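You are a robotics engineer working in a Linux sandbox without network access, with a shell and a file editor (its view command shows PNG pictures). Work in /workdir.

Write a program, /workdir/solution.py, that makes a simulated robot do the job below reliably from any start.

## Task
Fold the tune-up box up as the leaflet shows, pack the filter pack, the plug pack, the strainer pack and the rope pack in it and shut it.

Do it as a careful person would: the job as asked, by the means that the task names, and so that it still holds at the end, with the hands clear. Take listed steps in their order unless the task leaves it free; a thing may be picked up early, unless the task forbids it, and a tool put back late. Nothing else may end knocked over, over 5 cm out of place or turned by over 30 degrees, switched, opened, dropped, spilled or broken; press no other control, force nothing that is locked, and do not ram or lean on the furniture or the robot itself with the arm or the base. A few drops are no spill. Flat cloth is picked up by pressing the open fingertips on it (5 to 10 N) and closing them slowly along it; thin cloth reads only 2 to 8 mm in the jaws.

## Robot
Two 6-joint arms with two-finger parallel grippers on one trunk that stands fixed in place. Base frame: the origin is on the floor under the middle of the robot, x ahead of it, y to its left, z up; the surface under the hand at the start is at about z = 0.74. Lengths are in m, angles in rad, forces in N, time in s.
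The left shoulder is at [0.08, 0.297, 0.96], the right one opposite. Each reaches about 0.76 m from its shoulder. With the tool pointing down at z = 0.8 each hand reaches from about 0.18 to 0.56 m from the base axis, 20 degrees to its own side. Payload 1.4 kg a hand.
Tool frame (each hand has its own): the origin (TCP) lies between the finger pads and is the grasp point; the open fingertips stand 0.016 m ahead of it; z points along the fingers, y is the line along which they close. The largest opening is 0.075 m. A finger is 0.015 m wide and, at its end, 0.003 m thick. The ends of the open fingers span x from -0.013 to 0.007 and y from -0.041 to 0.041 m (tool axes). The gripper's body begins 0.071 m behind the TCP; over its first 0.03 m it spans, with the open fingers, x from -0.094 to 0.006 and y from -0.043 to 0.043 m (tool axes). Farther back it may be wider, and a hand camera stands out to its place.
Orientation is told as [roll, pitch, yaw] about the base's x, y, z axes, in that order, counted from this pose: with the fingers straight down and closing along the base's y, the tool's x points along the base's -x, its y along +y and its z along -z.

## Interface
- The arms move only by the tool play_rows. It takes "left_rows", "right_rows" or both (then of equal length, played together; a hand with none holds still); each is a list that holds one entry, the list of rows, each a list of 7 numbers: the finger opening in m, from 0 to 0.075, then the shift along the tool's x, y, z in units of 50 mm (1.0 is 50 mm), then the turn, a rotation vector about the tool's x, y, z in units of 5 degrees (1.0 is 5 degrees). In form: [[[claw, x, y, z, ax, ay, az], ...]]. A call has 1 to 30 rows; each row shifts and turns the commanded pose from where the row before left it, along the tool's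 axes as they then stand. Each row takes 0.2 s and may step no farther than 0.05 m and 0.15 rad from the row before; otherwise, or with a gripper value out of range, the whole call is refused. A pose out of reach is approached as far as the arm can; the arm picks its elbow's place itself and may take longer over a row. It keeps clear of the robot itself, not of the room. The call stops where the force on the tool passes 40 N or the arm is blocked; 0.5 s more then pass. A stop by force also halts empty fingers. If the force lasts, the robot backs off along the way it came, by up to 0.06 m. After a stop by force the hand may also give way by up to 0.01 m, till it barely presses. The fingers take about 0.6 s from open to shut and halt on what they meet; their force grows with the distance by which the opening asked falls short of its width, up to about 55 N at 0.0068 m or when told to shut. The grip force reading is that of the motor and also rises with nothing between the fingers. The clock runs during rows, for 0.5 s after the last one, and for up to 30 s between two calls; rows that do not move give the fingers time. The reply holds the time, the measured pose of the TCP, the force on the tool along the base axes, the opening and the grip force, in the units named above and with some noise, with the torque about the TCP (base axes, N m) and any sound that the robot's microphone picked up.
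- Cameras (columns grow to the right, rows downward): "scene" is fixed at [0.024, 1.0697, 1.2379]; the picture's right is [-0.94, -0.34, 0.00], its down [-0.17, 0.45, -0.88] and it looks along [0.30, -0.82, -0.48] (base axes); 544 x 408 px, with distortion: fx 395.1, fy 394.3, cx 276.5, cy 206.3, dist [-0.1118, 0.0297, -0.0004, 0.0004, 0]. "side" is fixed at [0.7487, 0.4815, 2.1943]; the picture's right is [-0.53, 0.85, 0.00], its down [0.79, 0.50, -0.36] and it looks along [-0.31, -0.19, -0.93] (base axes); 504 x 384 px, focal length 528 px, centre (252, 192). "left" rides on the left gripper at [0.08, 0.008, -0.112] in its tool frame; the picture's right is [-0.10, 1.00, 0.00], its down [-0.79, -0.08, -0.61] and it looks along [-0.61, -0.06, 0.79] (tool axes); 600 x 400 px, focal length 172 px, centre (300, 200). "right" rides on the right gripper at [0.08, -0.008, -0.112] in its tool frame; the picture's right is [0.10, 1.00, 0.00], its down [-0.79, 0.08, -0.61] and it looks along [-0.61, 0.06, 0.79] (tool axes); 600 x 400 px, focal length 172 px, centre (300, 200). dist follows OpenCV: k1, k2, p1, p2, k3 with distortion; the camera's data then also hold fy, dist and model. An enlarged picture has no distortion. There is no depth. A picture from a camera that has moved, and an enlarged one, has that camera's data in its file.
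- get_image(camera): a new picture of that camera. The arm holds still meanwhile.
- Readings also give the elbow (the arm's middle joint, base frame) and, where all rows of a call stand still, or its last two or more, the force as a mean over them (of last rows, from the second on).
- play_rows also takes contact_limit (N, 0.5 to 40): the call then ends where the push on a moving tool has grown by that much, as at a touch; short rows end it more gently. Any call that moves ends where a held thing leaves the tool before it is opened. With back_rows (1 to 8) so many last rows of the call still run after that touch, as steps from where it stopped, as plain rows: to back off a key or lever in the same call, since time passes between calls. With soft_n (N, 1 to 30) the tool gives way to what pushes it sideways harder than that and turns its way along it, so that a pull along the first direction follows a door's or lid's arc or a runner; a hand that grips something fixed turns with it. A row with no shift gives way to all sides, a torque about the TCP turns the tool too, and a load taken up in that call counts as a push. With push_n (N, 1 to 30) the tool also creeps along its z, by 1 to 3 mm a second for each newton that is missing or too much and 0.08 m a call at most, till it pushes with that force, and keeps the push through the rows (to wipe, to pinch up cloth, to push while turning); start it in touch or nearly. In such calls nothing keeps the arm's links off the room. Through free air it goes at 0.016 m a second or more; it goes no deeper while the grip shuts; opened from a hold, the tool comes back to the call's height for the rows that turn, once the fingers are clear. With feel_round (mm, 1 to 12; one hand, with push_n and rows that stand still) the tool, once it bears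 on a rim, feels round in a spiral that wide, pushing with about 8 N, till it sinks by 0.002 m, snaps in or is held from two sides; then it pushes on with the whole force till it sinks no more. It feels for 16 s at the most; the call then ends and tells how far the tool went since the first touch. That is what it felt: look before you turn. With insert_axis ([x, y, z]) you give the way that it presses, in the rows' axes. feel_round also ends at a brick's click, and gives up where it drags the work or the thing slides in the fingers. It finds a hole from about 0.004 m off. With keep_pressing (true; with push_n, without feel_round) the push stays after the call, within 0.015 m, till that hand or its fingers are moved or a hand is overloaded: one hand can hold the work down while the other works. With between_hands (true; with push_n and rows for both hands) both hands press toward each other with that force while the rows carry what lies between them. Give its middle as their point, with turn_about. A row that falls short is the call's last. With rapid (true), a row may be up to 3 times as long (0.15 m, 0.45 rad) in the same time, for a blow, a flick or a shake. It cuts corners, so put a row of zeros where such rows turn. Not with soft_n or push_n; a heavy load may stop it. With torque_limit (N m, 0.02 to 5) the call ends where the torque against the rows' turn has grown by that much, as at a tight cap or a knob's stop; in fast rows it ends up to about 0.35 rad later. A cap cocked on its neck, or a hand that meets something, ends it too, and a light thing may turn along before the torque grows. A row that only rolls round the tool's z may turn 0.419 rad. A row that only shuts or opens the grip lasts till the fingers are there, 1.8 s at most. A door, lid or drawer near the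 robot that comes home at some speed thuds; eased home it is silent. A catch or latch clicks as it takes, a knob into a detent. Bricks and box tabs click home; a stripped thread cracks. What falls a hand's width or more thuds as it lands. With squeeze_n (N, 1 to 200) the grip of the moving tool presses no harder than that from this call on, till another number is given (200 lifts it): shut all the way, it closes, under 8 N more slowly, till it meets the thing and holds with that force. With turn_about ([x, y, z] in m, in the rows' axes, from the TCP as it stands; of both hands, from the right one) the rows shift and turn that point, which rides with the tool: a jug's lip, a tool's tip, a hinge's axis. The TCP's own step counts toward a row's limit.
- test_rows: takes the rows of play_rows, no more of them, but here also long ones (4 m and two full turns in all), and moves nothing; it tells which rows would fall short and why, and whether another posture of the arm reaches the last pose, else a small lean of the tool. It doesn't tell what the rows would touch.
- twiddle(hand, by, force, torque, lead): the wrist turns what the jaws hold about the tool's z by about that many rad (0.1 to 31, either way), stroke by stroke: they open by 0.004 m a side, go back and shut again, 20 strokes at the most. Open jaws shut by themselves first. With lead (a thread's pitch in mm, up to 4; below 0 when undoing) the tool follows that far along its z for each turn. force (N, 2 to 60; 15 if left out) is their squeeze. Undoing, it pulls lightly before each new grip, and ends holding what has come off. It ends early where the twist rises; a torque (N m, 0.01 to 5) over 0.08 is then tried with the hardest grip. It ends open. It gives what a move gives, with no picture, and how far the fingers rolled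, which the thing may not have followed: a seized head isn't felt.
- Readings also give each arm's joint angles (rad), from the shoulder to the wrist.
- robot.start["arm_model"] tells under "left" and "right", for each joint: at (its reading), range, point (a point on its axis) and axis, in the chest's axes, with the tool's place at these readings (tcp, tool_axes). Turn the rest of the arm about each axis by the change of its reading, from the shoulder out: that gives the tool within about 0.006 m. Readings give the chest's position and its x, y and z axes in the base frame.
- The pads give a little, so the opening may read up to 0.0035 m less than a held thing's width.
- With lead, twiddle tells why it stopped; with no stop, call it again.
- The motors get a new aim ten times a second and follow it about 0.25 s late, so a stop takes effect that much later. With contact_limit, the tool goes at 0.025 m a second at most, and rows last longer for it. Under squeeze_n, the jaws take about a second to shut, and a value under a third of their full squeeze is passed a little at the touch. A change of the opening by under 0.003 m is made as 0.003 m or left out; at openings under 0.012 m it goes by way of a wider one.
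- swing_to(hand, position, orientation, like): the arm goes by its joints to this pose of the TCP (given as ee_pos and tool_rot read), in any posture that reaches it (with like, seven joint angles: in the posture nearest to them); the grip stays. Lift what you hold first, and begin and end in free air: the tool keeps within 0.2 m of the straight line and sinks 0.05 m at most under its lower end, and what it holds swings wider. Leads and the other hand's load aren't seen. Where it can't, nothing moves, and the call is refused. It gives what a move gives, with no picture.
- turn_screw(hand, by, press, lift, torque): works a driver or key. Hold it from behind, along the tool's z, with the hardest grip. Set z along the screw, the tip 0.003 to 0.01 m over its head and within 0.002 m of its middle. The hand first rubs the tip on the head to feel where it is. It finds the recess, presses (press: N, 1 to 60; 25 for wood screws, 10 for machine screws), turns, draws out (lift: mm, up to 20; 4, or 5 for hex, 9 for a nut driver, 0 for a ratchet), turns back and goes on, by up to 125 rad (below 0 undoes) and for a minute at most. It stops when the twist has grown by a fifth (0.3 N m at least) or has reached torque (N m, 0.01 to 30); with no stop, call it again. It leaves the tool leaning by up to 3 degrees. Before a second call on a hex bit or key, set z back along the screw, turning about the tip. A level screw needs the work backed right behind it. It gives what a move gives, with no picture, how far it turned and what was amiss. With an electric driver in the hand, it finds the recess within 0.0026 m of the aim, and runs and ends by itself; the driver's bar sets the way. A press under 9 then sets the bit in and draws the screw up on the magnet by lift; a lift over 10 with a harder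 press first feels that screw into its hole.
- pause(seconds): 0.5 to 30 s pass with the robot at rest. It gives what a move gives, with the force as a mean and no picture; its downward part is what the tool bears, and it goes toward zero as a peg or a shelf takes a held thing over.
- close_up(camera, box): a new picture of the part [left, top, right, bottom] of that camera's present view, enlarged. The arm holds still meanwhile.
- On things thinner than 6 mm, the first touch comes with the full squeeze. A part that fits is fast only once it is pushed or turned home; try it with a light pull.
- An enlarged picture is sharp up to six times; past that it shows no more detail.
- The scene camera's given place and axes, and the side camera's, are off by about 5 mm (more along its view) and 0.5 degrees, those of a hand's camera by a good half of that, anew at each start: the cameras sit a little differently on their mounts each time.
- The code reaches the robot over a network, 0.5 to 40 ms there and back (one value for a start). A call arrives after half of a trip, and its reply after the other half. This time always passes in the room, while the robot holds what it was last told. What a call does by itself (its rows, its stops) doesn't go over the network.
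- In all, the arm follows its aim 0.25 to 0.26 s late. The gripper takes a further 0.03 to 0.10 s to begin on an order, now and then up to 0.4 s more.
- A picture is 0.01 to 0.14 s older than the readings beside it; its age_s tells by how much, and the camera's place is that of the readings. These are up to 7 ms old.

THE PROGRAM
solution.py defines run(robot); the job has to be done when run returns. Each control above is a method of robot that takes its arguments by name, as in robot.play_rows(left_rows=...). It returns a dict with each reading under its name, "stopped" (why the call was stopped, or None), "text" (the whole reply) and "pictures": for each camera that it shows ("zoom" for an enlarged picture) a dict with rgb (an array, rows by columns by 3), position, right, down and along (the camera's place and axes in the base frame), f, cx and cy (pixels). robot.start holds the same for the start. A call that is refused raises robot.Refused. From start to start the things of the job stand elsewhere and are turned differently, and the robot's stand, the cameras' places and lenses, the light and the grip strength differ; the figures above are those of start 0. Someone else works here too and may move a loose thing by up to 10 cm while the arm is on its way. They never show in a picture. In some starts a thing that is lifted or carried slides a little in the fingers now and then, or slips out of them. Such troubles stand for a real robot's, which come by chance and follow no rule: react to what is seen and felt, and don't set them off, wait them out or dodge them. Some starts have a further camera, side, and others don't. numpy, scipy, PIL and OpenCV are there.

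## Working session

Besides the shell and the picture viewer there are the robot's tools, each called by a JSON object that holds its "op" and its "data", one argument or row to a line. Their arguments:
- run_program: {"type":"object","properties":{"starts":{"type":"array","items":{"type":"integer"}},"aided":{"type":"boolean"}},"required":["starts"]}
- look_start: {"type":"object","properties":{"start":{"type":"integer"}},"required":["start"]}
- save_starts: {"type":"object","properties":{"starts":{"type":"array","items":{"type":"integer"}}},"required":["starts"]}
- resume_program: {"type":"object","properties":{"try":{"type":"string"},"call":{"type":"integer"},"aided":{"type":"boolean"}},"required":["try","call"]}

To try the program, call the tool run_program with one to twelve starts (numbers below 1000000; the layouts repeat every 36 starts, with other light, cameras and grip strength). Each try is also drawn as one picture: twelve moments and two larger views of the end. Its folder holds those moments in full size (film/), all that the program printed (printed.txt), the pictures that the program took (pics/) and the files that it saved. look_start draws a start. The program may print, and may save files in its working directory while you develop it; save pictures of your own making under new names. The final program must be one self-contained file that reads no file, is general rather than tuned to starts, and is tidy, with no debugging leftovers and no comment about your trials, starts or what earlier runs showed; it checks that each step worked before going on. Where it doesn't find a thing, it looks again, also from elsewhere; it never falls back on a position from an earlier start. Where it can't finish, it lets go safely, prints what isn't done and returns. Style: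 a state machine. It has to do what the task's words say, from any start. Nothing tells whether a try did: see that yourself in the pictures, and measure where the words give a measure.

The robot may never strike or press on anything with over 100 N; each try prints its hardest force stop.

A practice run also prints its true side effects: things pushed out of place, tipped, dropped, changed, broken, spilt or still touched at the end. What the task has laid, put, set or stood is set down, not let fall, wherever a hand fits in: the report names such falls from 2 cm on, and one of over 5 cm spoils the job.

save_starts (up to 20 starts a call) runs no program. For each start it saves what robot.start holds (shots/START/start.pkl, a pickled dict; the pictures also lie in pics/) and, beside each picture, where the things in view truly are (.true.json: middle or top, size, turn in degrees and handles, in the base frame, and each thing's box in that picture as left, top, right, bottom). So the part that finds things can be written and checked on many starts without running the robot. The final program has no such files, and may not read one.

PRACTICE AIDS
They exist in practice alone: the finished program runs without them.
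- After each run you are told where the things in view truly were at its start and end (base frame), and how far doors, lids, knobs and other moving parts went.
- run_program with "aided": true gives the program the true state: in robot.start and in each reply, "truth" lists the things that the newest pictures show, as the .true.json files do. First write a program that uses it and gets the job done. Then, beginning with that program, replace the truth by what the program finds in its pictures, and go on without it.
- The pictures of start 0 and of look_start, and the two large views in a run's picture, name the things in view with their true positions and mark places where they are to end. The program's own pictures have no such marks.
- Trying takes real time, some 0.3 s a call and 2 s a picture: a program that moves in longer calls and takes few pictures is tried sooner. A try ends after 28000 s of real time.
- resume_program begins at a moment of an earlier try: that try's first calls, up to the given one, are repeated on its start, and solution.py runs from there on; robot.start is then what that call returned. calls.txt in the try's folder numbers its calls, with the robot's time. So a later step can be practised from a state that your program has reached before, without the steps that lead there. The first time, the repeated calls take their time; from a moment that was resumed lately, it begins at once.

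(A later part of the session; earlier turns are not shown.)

```bash
cd /workdir; cat src/c_box.py src/d_see.py
```

```text
from b_arm import *


# ---------------------------------------------------------------- the box

CARD = 3.0
TABLE_Z = 740.0


def mirrored(outline):
    return [(-u, v) for u, v in outline[::-1]]


def symmetric(half):
    return half + mirrored(half)


def build_panels():
    """Panel name -> (parent, point on its crease, crease axis, outline), in the flat blank.

    The origin lies on the table under the middle of the floor; the lid is toward +v.
    """
    ear = [(100, 83.5), (148, 83.5), (148, 124), (138, 143.2), (100, 143.2)]
    wing = [(92.5, 146.3), (100, 148), (110, 154.3), (120, 164), (129, 179), (137.2, 195.3), (137.2, 278.7),
            (92.5, 295.6)]
    panels = {
        "floor": (None, (0, 0), X, symmetric([(96.5, -86.6), (96.5, 86.6)])),
        "front": ("floor", (0, -86.6), -X, symmetric([(98, -140), (98, -86.6)])),
        "ridge": ("front", (0, -139.7), -X, symmetric([(94.3, -146.4), (94.5, -140)])),
        "inner": ("ridge", (0, -146.4), -X, symmetric([(36, -198), (38, -201), (68, -201), (70, -198),
                                                       (91, -198), (94.3, -146.4)])),
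        "back": ("floor", (0, 86.6), X, symmetric([(96.5, 86.6), (96.5, 140)])),
        "lid": ("back", (0, 139.7), X, symmetric([(92.5, 140), (92.5, 302.7)])),
        "flap": ("lid", (0, 302.3), X, symmetric([(87, 302.7), (76, 347.5)])),
    }
    for name, s in (("near", -1), ("far", 1)):
        def place(outline, s=s):
            return outline if s > 0 else mirrored(outline)
        panels[name + " side"] = ("floor", (s * 96.5, 0), -s * Y,
                                  place([(96.5, -83.5), (149.7, -83.5), (149.7, 83.5), (96.5, 83.5)]))
        panels[name + " front ear"] = (name + " side", (0, -83.2), -X, place([(u, -v) for u, v in ear[::-1]]))
        panels[name + " back ear"] = (name + " side", (0, 83.2), X, place(ear))
        panels[name + " wing"] = ("lid", (s * 92.5, 0), -s * Y, place(wing))
    return {name: (parent, np.array([*point, CARD / 2]), axis, np.array(outline, float))
            for name, (parent, point, axis, outline) in panels.items()}


PANELS = build_panels()
CREASES = [name for name in PANELS if name != "floor"]


def panel_frames(angles):
    """Where each panel of the flat blank goes under the given crease angles."""
    frames = {"floor": np.eye(4)}
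    for name in CREASES:
        parent, point, axis, _ = PANELS[name]
        frames[name] = frames[parent] @ turn_about(point, axis, angles.get(name, 0.0))
    return frames


class View:
    """A picture with its camera; the pose's columns are right, down and along."""

    def __init__(self, name, picture):
        self.name = name
        self.rgb = np.asarray(picture["rgb"])
        R = Rotation.from_matrix(np.column_stack([picture[k] for k in ("right", "down", "along")])).as_matrix()
        self.given = self.pose = frame(R, 1000 * np.asarray(picture["position"], float))
        self.f = np.array([picture["f"], picture.get("fy", picture["f"])], float)
        self.centre = np.array([picture["cx"], picture["cy"]], float) - 0.5
        self.size = self.rgb.shape[1::-1]
        if picture.get("dist") is not None:
            K = np.array([[self.f[0], 0, self.centre[0]], [0, self.f[1], self.centre[1]], [0, 0, 1]])
            self.rgb = cv2.undistort(self.rgb, K, np.asarray(picture["dist"], float))

    def project(self, points, pose=None):
        c = apply(inv(self.pose if pose is None else pose), points)
        return self.centre + self.f * c[..., :2] / np.maximum(c[..., 2:], 1.0)

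    def rays(self, pixels):
        xy = (np.asarray(pixels, float) - self.centre) / self.f
        return np.concatenate([xy, np.ones_like(xy[..., :1])], -1) @ self.pose[:3, :3].T

    def on_level(self, pixels, z):
        d = self.rays(pixels)
        return self.pose[:3, 3] + d * ((z - self.pose[2, 3]) / d[..., 2:])

    def holds(self, pixels, border=0.0):
        return np.all((pixels >= border) & (pixels <= np.array(self.size) - 1 - border), axis=-1)
from c_box import *


# ---------------------------------------------------------------- seeing

def card_likeness(rgb):
    """0 to 1 for each pixel: how much its colour is that of brown card, whatever the shade."""
    c = cv2.GaussianBlur(rgb.astype(np.float32), (0, 0), 0.7) + 2
    warmth = np.log(c[..., 0] / c[..., 2])
    tint = np.log(c[..., 0] / c[..., 1]) - 0.42 * warmth
    return (np.clip((warmth - 0.25) / 0.2, 0, 1) * np.clip((1.25 - warmth) / 0.15, 0, 1)
            * np.clip((0.18 - abs(tint)) / 0.06, 0, 1) * np.clip((c[..., 0] - 25) / 20, 0, 1))


def sample(image, pixels):
    p = np.asarray(pixels, np.float32)
    return cv2.remap(image, p[..., 0], p[..., 1], cv2.INTER_LINEAR, borderMode=cv2.BORDER_REPLICATE)


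def silhouette(view, parts):
    """Mask of the convex pieces (base frame) in a picture."""
    mask = np.zeros(view.size[::-1], np.uint8)
    for part in parts:
        depth = apply(inv(view.pose), part)[:, 2] - 25
        ahead, behind = depth > 0, depth <= 0
        if not ahead.any():
            continue
        s = (depth[ahead, None] / (depth[ahead, None] - depth[None, behind]))[..., None]
        cuts = (part[ahead, None] * (1 - s) + part[None, behind] * s).reshape(-1, 3)
        pixels = np.clip(view.project(np.vstack([part[ahead], cuts])), -2e4, 2e4)
        cv2.fillConvexPoly(mask, cv2.convexHull(np.round(pixels).astype(np.int32)), 1)
    return mask


def build_edge_samples():
    """Points along the panels' outlines, with panel number, direction along and direction outward."""
    rows = []
    for i, (_, _, _, outline) in enumerate(PANELS.values()):
        after = np.roll(outline, -1, 0)
        turn = np.sign(np.sum(outline[:, 0] * after[:, 1] - outline[:, 1] * after[:, 0]))
        for a, b in zip(outline, after):
            length = np.linalg.norm(b - a)
            count, t = int(length / 6), (b - a) / length
            rows += [[i, *(a + (k + 0.5) / count * (b - a)), CARD / 2, *t, 0, turn * t[1], -turn * t[0], 0]
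                     for k in range(count)]
    rows = np.array(rows)
    return rows[:, 0].astype(int), rows[:, 1:4], rows[:, 4:7], rows[:, 7:]


EDGE_PANEL, EDGE_POINT, EDGE_ALONG, EDGE_OUT = build_edge_samples()


def panel_slabs(frames):
    return [apply(frames[name], np.vstack([np.c_[outline, np.full(len(outline), z)] for z in (0, CARD)]))
            for name, (_, _, _, outline) in PANELS.items()]


def outline_in(view, frames):
    """The points of the box's outer contour: panel numbers, places, pixels and outward directions."""
    stack = np.array([frames[name] for name in PANELS])[EDGE_PANEL]
    R = stack[:, :3, :3]
    middle = np.einsum("nij,nj->ni", R, EDGE_POINT) + stack[:, :3, 3]
    along, out = np.einsum("nij,nj->ni", R, EDGE_ALONG), np.einsum("nij,nj->ni", R, EDGE_OUT)
    across = np.cross(middle - view.pose[:3, 3], along)
    across *= np.sign(np.sum(across * out, 1))[:, None] / (np.linalg.norm(across, axis=1)[:, None] + 1e-9)
    points = middle + R[:, :, 2] * (CARD / 2 * np.sign(np.sum(across * R[:, :, 2], 1)))[:, None]
    pixels = view.project(points)
    tangent = view.project(points + along) - pixels
    normal = np.c_[tangent[:, 1], -tangent[:, 0]] / (np.linalg.norm(tangent, axis=1)[:, None] + 1e-9)
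    normal *= np.sign(np.sum((view.project(points + across) - pixels) * normal, 1))[:, None]
    box = silhouette(view, panel_slabs(frames)).astype(np.float32)
    beyond = sample(box, pixels[:, None] + np.array([2.5, 4.0])[None, :, None] * normal[:, None]).max(1)
    keep = view.holds(pixels, 4) & (apply(inv(view.pose), points)[:, 2] > 40) & (beyond < 0.3)
    return EDGE_PANEL[keep], points[keep], pixels[keep], normal[keep]


def find_card_edges(view, pixels, normals, reach, hidden):
    """Offsets along the normals to where the card ends, and whether such an edge was found."""
    s = np.arange(-np.ceil(reach.max()) - 4, np.ceil(reach.max()) + 4.01, 0.5)
    line = pixels[:, None] + s[None, :, None] * normals[:, None]
    step = ndimage.correlate1d(sample(view.card, line), np.r_[np.ones(6), 0, -np.ones(6)] / 6, mode="nearest")
    slope = -ndimage.gaussian_filter1d(sample(view.warm, line), 1.5, order=1)
    usable = (step > 0.45) & (abs(s) <= reach[:, None]) & (sample(hidden, line) < 0.1) & view.holds(line, 2)
    score = np.where(usable, slope, 0) * np.exp(-0.5 * (s / reach[:, None]) ** 2)
    i, n = np.clip(score.argmax(1), 1, len(s) - 2), np.arange(len(pixels))
    a, b, c = slope[n, i - 1], slope[n, i], slope[n, i + 1]
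    return s[i] + 0.5 * np.clip(0.5 * (a - c) / (a - 2 * b + c - 1e-9), -1, 1), score[n, i] > 0.6


class Estimate:
    """Kalman filter over the errors of arms and cameras, the box's place and its crease angles."""

    SLACK = np.array([0.8] * 3 + [0.2] * 3)

    def __init__(self):
        spreads = {"place": [1.0, 1.0, 0.2], "creases": [0.2] * len(CREASES)}
        for hand in HANDS:
            spreads[hand, "arm"] = [3.0] * 6 + [12.0] * 3 + [2.0] * 15 + [3.0] * 3
            spreads[hand, "mount"] = [3.5] * 3 + [0.35] * 3
            spreads[hand, "slack"] = list(self.SLACK)
        for camera in ("scene", "side"):
            spreads[camera] = [8.0, 8.0, 12.0] + [0.7] * 3
        ends = np.cumsum([len(s) for s in spreads.values()])
        self.part = {key: np.arange(end - len(s), end) for (key, s), end in zip(spreads.items(), ends)}
        self.P = np.diag(np.concatenate(list(spreads.values())) ** 2)
        self.x = np.zeros(ends[-1])
        self.last_joints = {}

    def loosen(self, index, spread, value=None):
        """Forgets what was known about some of the state."""
        self.P[index, :] = self.P[:, index] = 0
        self.P[index, index] = np.square(spread)
        if value is not None:
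            self.x[index] = value

    def crease_index(self, name):
        return self.part["creases"][CREASES.index(name)]

    def box(self, x=None):
        return planar(*(self.x if x is None else x)[self.part["place"]], TABLE_Z)

    def angles(self, x=None):
        return dict(zip(CREASES, (self.x if x is None else x)[self.part["creases"]]))

    def frames(self, x=None):
        box = self.box(x)
        return {name: box @ F for name, F in panel_frames(self.angles(x)).items()}

    @staticmethod
    def nudge(d):
        return frame(from_rotvec(d[3:]), d[:3])

    def tool(self, hand, read, x=None):
        """Where the TCP truly is when it reads as given."""
        x = self.x if x is None else x
        return true_pose(hand, posture(hand, read)[0], x[self.part[hand, "arm"]]) @ self.nudge(
            x[self.part[hand, "slack"]])

    def reading(self, hand, true):
        """What the TCP has to read to be truly at a pose."""
        read = true
        for _ in range(4):
            read = read @ inv(self.tool(hand, read)) @ true
        return read

    def camera(self, view, x=None):
        x = self.x if x is None else x
        if view.name not in HANDS:
            return view.given @ self.nudge(x[self.part[view.name]])
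        mount = camera_mount(view.name)
        return self.tool(view.name, view.given @ inv(mount), x) @ mount @ self.nudge(x[self.part[view.name, "mount"]])

    def arm_moved(self, hand, read):
        """The play in the joints is the less known the farther the arm has gone since its last picture."""
        q = posture(hand, read)[0]
        kept = math.exp(-np.abs(q - self.last_joints.get(hand, q)).max() / 20)
        index = self.part[hand, "slack"]
        self.x[index] *= kept
        self.P[index, :] *= kept
        self.P[:, index] *= kept
        self.P[index, index] += (1 - kept ** 2) * self.SLACK ** 2
        self.last_joints[hand] = q

    def _jacobian(self, view, x, panels, points, normals):
        """How far each contour point moves along its normal, per unit of each state variable."""
        pose, eps = self.camera(view, x), 0.01
        J = np.zeros((len(points), len(x)))
        pixels = view.project(points, pose)
        keys = [(view.name, k) for k in ("arm", "mount", "slack")] if view.name in HANDS else [view.name]
        for j in np.concatenate([self.part[k] for k in keys]):
            moved = self.camera(view, x + eps * (np.arange(len(x)) == j))
            J[:, j] = np.sum((view.project(points, moved) - pixels) * normals, 1) / eps
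        back = np.array([inv(F) for F in self.frames(x).values()])
        for j in np.concatenate([self.part["place"], self.part["creases"]]):
            change = (np.array(list(self.frames(x + eps * (np.arange(len(x)) == j)).values())) @ back)[panels]
            moved = np.einsum("nij,nj->ni", change[:, :3, :3], points) + change[:, :3, 3]
            J[:, j] = np.sum((view.project(moved, pose) - pixels) * normals, 1) / eps
        return J

    def _solve(self, x, J, offsets, weights):
        """One Kalman update, linearised at x."""
        information = np.linalg.inv(self.P) + J.T @ (J * weights[:, None])
        P = np.linalg.inv(information)
        return self.x + P @ (J.T @ (weights * (offsets + J @ (x - self.x)))), P

    def fit(self, views, least=0.55):
        """Takes in the box's contour from pictures; returns the share of it that was found in place."""
        x, P = self.x.copy(), self.P
        for widest in (30, 20, 12, 8, 5, 3, 2.5):
            J, offsets, found, reach = [], [], [], []
            for view in views:
                view.pose = self.camera(view, x)
                panels, points, pixels, normals = outline_in(view, self.frames(x))
                clear = sample(view.hidden, pixels[:, None])[:, 0] < 0.1 if len(pixels) else np.zeros(0, bool)
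                if clear.sum() < 5:
                    continue
                J.append(self._jacobian(view, x, panels[clear], points[clear], normals[clear]))
                reach.append(np.clip(3 * np.sqrt(np.sum(J[-1] @ self.P * J[-1], 1)), 2.5, widest))
                edges = find_card_edges(view, pixels[clear], normals[clear], reach[-1], view.hidden)
                offsets.append(edges[0])
                found.append(edges[1])
            if not J:
                return 0.0
            J, offsets, found, reach = (np.concatenate(a) for a in (J, offsets, found, reach))
            start, rest = x, offsets
            for scale in (1.0, 0.5, 0.25, 0.15):
                weights = found / (1 + (rest / np.maximum(scale * reach, 0.7)) ** 2) ** 2
                x, P = self._solve(start, J, offsets, weights)
                rest = offsets - J @ (x - start)
        share = float(np.mean(found & (abs(rest) < 1.2)))
        if share >= least and found.sum() >= 20:
            self.x, self.P = x, P
        for view in views:
            view.pose = self.camera(view)
        return share

    def fit_fingertips(self, view, gap):
        """Ties a hand camera to its fingers, from a close picture of the open fingertips over card."""
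        hand = view.name
        index = self.part[hand, "mount"]
        tips = np.array([(6.3, s * (gap / 2 + 1.3), 15.3) for s in (-1, 1)])

        def predict(d):
            return view.project(tips, camera_mount(hand) @ self.nudge(d)).ravel()

        seen, scale = [], view.f[0] / 172
        for u, v in predict(self.x[index]).reshape(2, 2):
            left, top = int(u - 14 * scale), int(v - 14 * scale)
            if left < 0 or top < 0:
                return False
            red = cv2.GaussianBlur(view.rgb[top:int(v + 14 * scale), left:int(u + 14 * scale), 0], (0, 0), 1.0)
            labels, _ = ndimage.label(red < 0.5 * (np.percentile(red, 3) + np.percentile(red, 65)))
            bottom = labels[-1][labels[-1] > 0]
            if not bottom.size:
                return False
            rows, columns = np.nonzero(labels == np.bincount(bottom).argmax())
            near = rows <= rows.min() + 0.8 * scale
            if rows.min() == 0 or np.ptp(columns[near]) > 5 * scale:
                return False
            seen += [left + columns[near].mean(), top + rows.min() - 0.5]
        J = np.zeros((4, len(self.x)))
        base = predict(self.x[index])
        J[:, index] = np.column_stack([(predict(self.x[index] + 0.01 * e) - base) / 0.01 for e in np.eye(6)])
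        self.x, self.P = self._solve(self.x, J, np.array(seen) - base, np.full(4, 1 / (0.25 * scale) ** 2))
        return True
```

```bash
cd /workdir; cat src/e_rig.py dev/exp.py dev/util.py solution.py
```

```text
from d_see import *


# ---------------------------------------------------------------- hands and eyes together

def other(hand):
    return HANDS[hand == "left"]


class Rig:
    """Moves the hands in true coordinates and keeps the estimate up to date."""

    def __init__(self, robot):
        self.hands = Hands(robot)
        self.estimate = Estimate()

    def where(self, hand):
        return self.estimate.tool(hand, self.hands.pose(hand))

    def aimed(self, hand):
        return self.estimate.tool(hand, self.hands.told[hand])

    def move(self, paths, **options):
        return self.hands.move({h: [self.estimate.reading(h, T) for T in path] for h, path in paths.items()},
                               **options)

    def go(self, hand, *poses, grip=None, **options):
        return self.move({hand: poses}, grip=None if grip is None else {hand: grip}, **options)

    def swing(self, hand, T):
        return self.hands.swing(hand, self.estimate.reading(hand, T))

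    def robot_parts(self, without_camera_of=None):
        parts = [cuboid((-110, 130), (-410, 410), (835, 905)), rod((0, 0, 300), (0, 0, 840), 75)]
        for hand in HANDS:
            T = self.where(hand)
            own = gripper_parts(hand, self.hands.gap(hand))
            parts += [apply(T, p) for p in (own[:-2] if hand == without_camera_of else own)] + arm_parts(hand, T)
        return parts

    def prepare(self, camera, picture):
        view = View(camera, picture)
        if camera in HANDS:
            self.estimate.arm_moved(camera, view.given @ inv(camera_mount(camera)))
        view.pose = self.estimate.camera(view)
        view.card = card_likeness(view.rgb)
        view.warm = view.rgb[..., 0].astype(np.float32) - view.rgb[..., 2]
        grow = 2 * int(np.clip(view.f[0] / 130, 5, 14)) + 1
        view.hidden = cv2.dilate(silhouette(view, self.robot_parts(camera)),
                                 np.ones((grow, grow), np.uint8)).astype(np.float32)
        return view

    def view(self, camera, around=None):
        """A new picture; enlarged to hold the given points, if any."""
        if around is None:
            return self.prepare(camera, self.hands.picture(camera))
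        whole = View(camera, self.hands.robot.start["pictures"][camera])
        pose = self.estimate.camera(whole) if camera not in HANDS else self.where(camera) @ camera_mount(camera)
        pixels = whole.project(around, pose)
        low = np.clip(pixels.min(0), 0, np.array(whole.size) - 40)
        high = np.clip(pixels.max(0), low + 39, whole.size)
        return self.prepare(camera, self.hands.picture(camera, [*low, *high]))
import sys; sys.path.insert(0,'/workdir/src'); sys.path.insert(0,'/workdir/dev')
from e_rig import *
from util import draw,sheet,true_box
import pickle,os,copy
from scipy.spatial import ConvexHull
np.set_printoptions(precision=1,suppress=True,linewidth=200)
NAMES={'left side':'near side','right side':'far side','left front ear':'near front ear','right front ear':'far front ear','left back ear':'near back ear','right back ear':'far back ear','front wall':'front','wall top':'ridge','inner wall':'inner','back wall':'back','lid':'lid','lid flap':'flap','left lid wing':'near wing','right lid wing':'far wing'}
SHORT={'near side':'nS','far side':'fS','near front ear':'nFE','far front ear':'fFE','near back ear':'nBE','far back ear':'fBE','front':'F','ridge':'R','inner':'I','back':'B','lid':'L','flap':'T','near wing':'nW','far wing':'fW'}
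def true_angles(reply):
    return {NAMES[t['name'][12:]]:t['now'] for t in reply.get('truth',[]) if t['name'][12:] in NAMES}
def tbox(reply):
    for t in reply.get('truth',[]):
        if t['name']=='tune-up box': return t
def fmt(a): return ' '.join(f'{SHORT[k]}={a[k]:.0f}' for k in CREASES if k in a and abs(a[k])>.5)
class Dev(Rig):
    def __init__(s,robot):
        if 'left_ee_pos' not in robot.start: robot.start=robot.pause(seconds=0.5)
        super().__init__(robot); s.shots=[]; s.ang={}; s.ang.update(true_angles(robot.start))
    def log(s,tag,*hands):
        r=s.hands.reply; a=true_angles(r); s.ang.update(a); b=tbox(r); out=f"{tag} t={r['time']} {fmt(a)}"
        if b: out+=f" box={np.round(np.array(b['centre'])*1e3).astype(int).tolist()},{b['yaw']:.0f},{b['tilt']}"
        for h in hands:
            T=inv(s.estimate.box())@s.where(h); Bx=s.estimate.box()[:3,:3]
            out+=f" | {h[0]} tip={apply(T,(1,0,TIP))} F={Bx.T@s.hands.force(h)} g={s.hands.gap(h):.1f}"
        if r['stopped']: out+=' STOP '+r['stopped'][:70]
        for k in r:
            if 'sound' in k or 'heard' in k: out+=f' {k}={r[k]}'
        print(out)
    def shot(s,tag,cams=('scene',),centre=(0,0,40),r=170):
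        for c in cams:
            v=s.view(c,None if c in HANDS else apply(s.estimate.box(),np.array(centre)+cuboid((-r,r),(-r,r),(-r*.3,r*.5))))
            s.ang.update(true_angles(s.hands.seen))
            im=cv2.resize(v.rgb[:,:,::-1],(544,408)); cv2.putText(im,tag,(3,18),0,.6,(0,0,255),2); s.shots.append(im)
        sheet(s.shots[-12:],'sheet.png',3)
    def sync(s):
        b=tbox(s.hands.reply) or tbox(s.hands.seen)
        s.estimate.x[s.estimate.part['place']]=[b['centre'][0]*1e3,b['centre'][1]*1e3,b['yaw']]
        for k,v in s.ang.items(): s.estimate.x[s.estimate.crease_index(k)]=v
    def save(s,name): pickle.dump((s.estimate,s.hands.told,s.hands.grip,s.ang,{k:dict(p) for k,p in s.hands.robot.start['pictures'].items()}),open(name,'wb'))
    def load(s,name):
        s.estimate,s.hands.told,s.hands.grip,s.ang,pics=pickle.load(open(name,'rb'))
        for k,p in pics.items(): s.hands.robot.start.setdefault('pictures',{}).setdefault(k,p)
def lean(yaw,pitch=0,roll=0): return rot(Z,yaw)@rot(Y,-pitch)@rot(X,roll)@TOOL_DOWN
def home(hand): s=side_of(hand); return frame(lean(0),(250,s*400,930))
def calibrate(R):
    E=R.estimate; R.sync(); c=E.box()[:3,3]
    for hand in HANDS:
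        s=side_of(hand); R.swing(other(hand),home(other(hand)))
        for i,(dx,dy,z,yaw,pitch,roll) in enumerate([(-60,0,880,-20,0,0),(0,-50,800,-40,20,0),(0,-50,800,-40,45,0),(0,0,800,-90,30,0),(-30,0,800,-40,10,35),(-30,0,800,-40,10,-35),(-60,60,800,30,0,0),(-100,0,800,-120,0,0)]):
            T=frame(lean(s*yaw,pitch,s*roll),(c[0]+dx,c[1]+s*dy,z))
            if posture(hand,T)[1]<3 or not R.swing(hand,T): continue
            b=R.where(hand); sh=E.fit([R.view(hand)]); print(hand,i,round(sh,2),R.where(hand)[:3,3]-b[:3,3])
            if i==5:
                v=R.view(hand,apply(R.where(hand),cuboid((-12,25),(-60,60),(16,)))); print(E.fit_fingertips(v,R.hands.gap(hand)),E.x[E.part[hand,'mount']])
        R.swing(hand,home(hand))
    for c in ('scene','side'):
        print(c,E.fit([R.view(c,np.vstack(panel_slabs(E.frames())))]),E.x[E.part[c]])

def press(R,hand,Rb,uv,z=CARD,force=12,grip=0):
    B=R.estimate.box(); T=lambda h:B@tip_pose(Rb,(*uv,z+h))
    R.go(hand,T(25),grip=grip); R.go(hand,T(5),speed=60)
    R.go(hand,T(-8),speed=15,contact_limit=3); R.log('touch',hand)
    if force: R.go(hand,shift(0,0,-force/2.5)@R.aimed(hand),speed=20); R.log('press',hand)
import sys,pickle,json,glob; sys.path.insert(0,'/workdir/src')
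from d_see import *
def draw(view,B,angles={},pose=None,im=None,col=(0,255,0),k=1):
    if im is None: im=cv2.resize(view.rgb[:,:,::-1],None,fx=k,fy=k,interpolation=cv2.INTER_CUBIC)
    F=panel_frames(angles)
    for n,(pa,pt,ax,o) in PANELS.items():
        P=apply(B@F[n],np.c_[o,np.full(len(o),CARD)])
        for a,b in zip(P,np.roll(P,-1,0)):
            S=np.linspace(a,b,8); c=apply(inv(view.pose if pose is None else pose),S); S=S[c[:,2]>20]
            if len(S)>1: cv2.polylines(im,[np.round(((view.project(S,pose)+.5)*k-.5)*16).astype(np.int32)],False,col,1,cv2.LINE_AA,4)
    return im
def sheet(ims,path,cols=3,size=None):
    size=size or ims[0].shape[1::-1]
    ims=[cv2.resize(i,size,interpolation=cv2.INTER_AREA if i.shape[1]>size[0] else cv2.INTER_CUBIC) for i in ims]
    while len(ims)%cols: ims.append(ims[0]*0)
    cv2.imwrite(path,np.vstack([np.hstack(ims[i:i+cols]) for i in range(0,len(ims),cols)]))
def true_box(th):
    b=th['tune-up box']; return planar(b['centre'][0]*1e3,b['centre'][1]*1e3,b['yaw'],TABLE_Z)
import sys; sys.path.insert(0,'/workdir/dev')
from exp import *
def test(R,hand,T):
    H=R.hands; r=H.robot.test_rows(**{hand+'_rows':[[H._row(hand,H.told[hand],T)]]}); return r['text'][:260]
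def run(robot):
    R=Dev(robot); R.load('/workdir/dev/cal3.pkl'); E=R.estimate; B=E.box(); H=R.hands
    H.told['left']=H.pose('left'); H.grip['left']=0
    Rf=aim((sind(15),0,-cosd(15)),-Y)
    T=B@tip_pose(Rf,(-160,-30,40))
    print(test(R,'right',T))
    try: robot.swing_to(hand='right',position=(T[:3,3]/1000).tolist(),orientation=Rotation.from_matrix(T[:3,:3]@TOOL_DOWN).as_euler('xyz').tolist())
    except robot.Refused as e: print('refused',e)
    R.go('right',T); print(H.reply['stopped'],H.reply['text'].split('time:')[0]); print(T[:3,3],R.where('right')[:3,3],H.reply['right_joint angles'])
    H.told['right']=H.pose('right')
    R.go('left',shift(0,0,60)@R.aimed('left')); print(R.swing('left',home('left')))
    print('left away:',test(R,'right',T))
    print(R.swing('right',frame(lean(60),(330,-100,800))))
    for x in (260,230,200,170,140):
        for y in (0,-150):
            print(x,y,test(R,'right',frame(lean(90),(x,y,770))))
```

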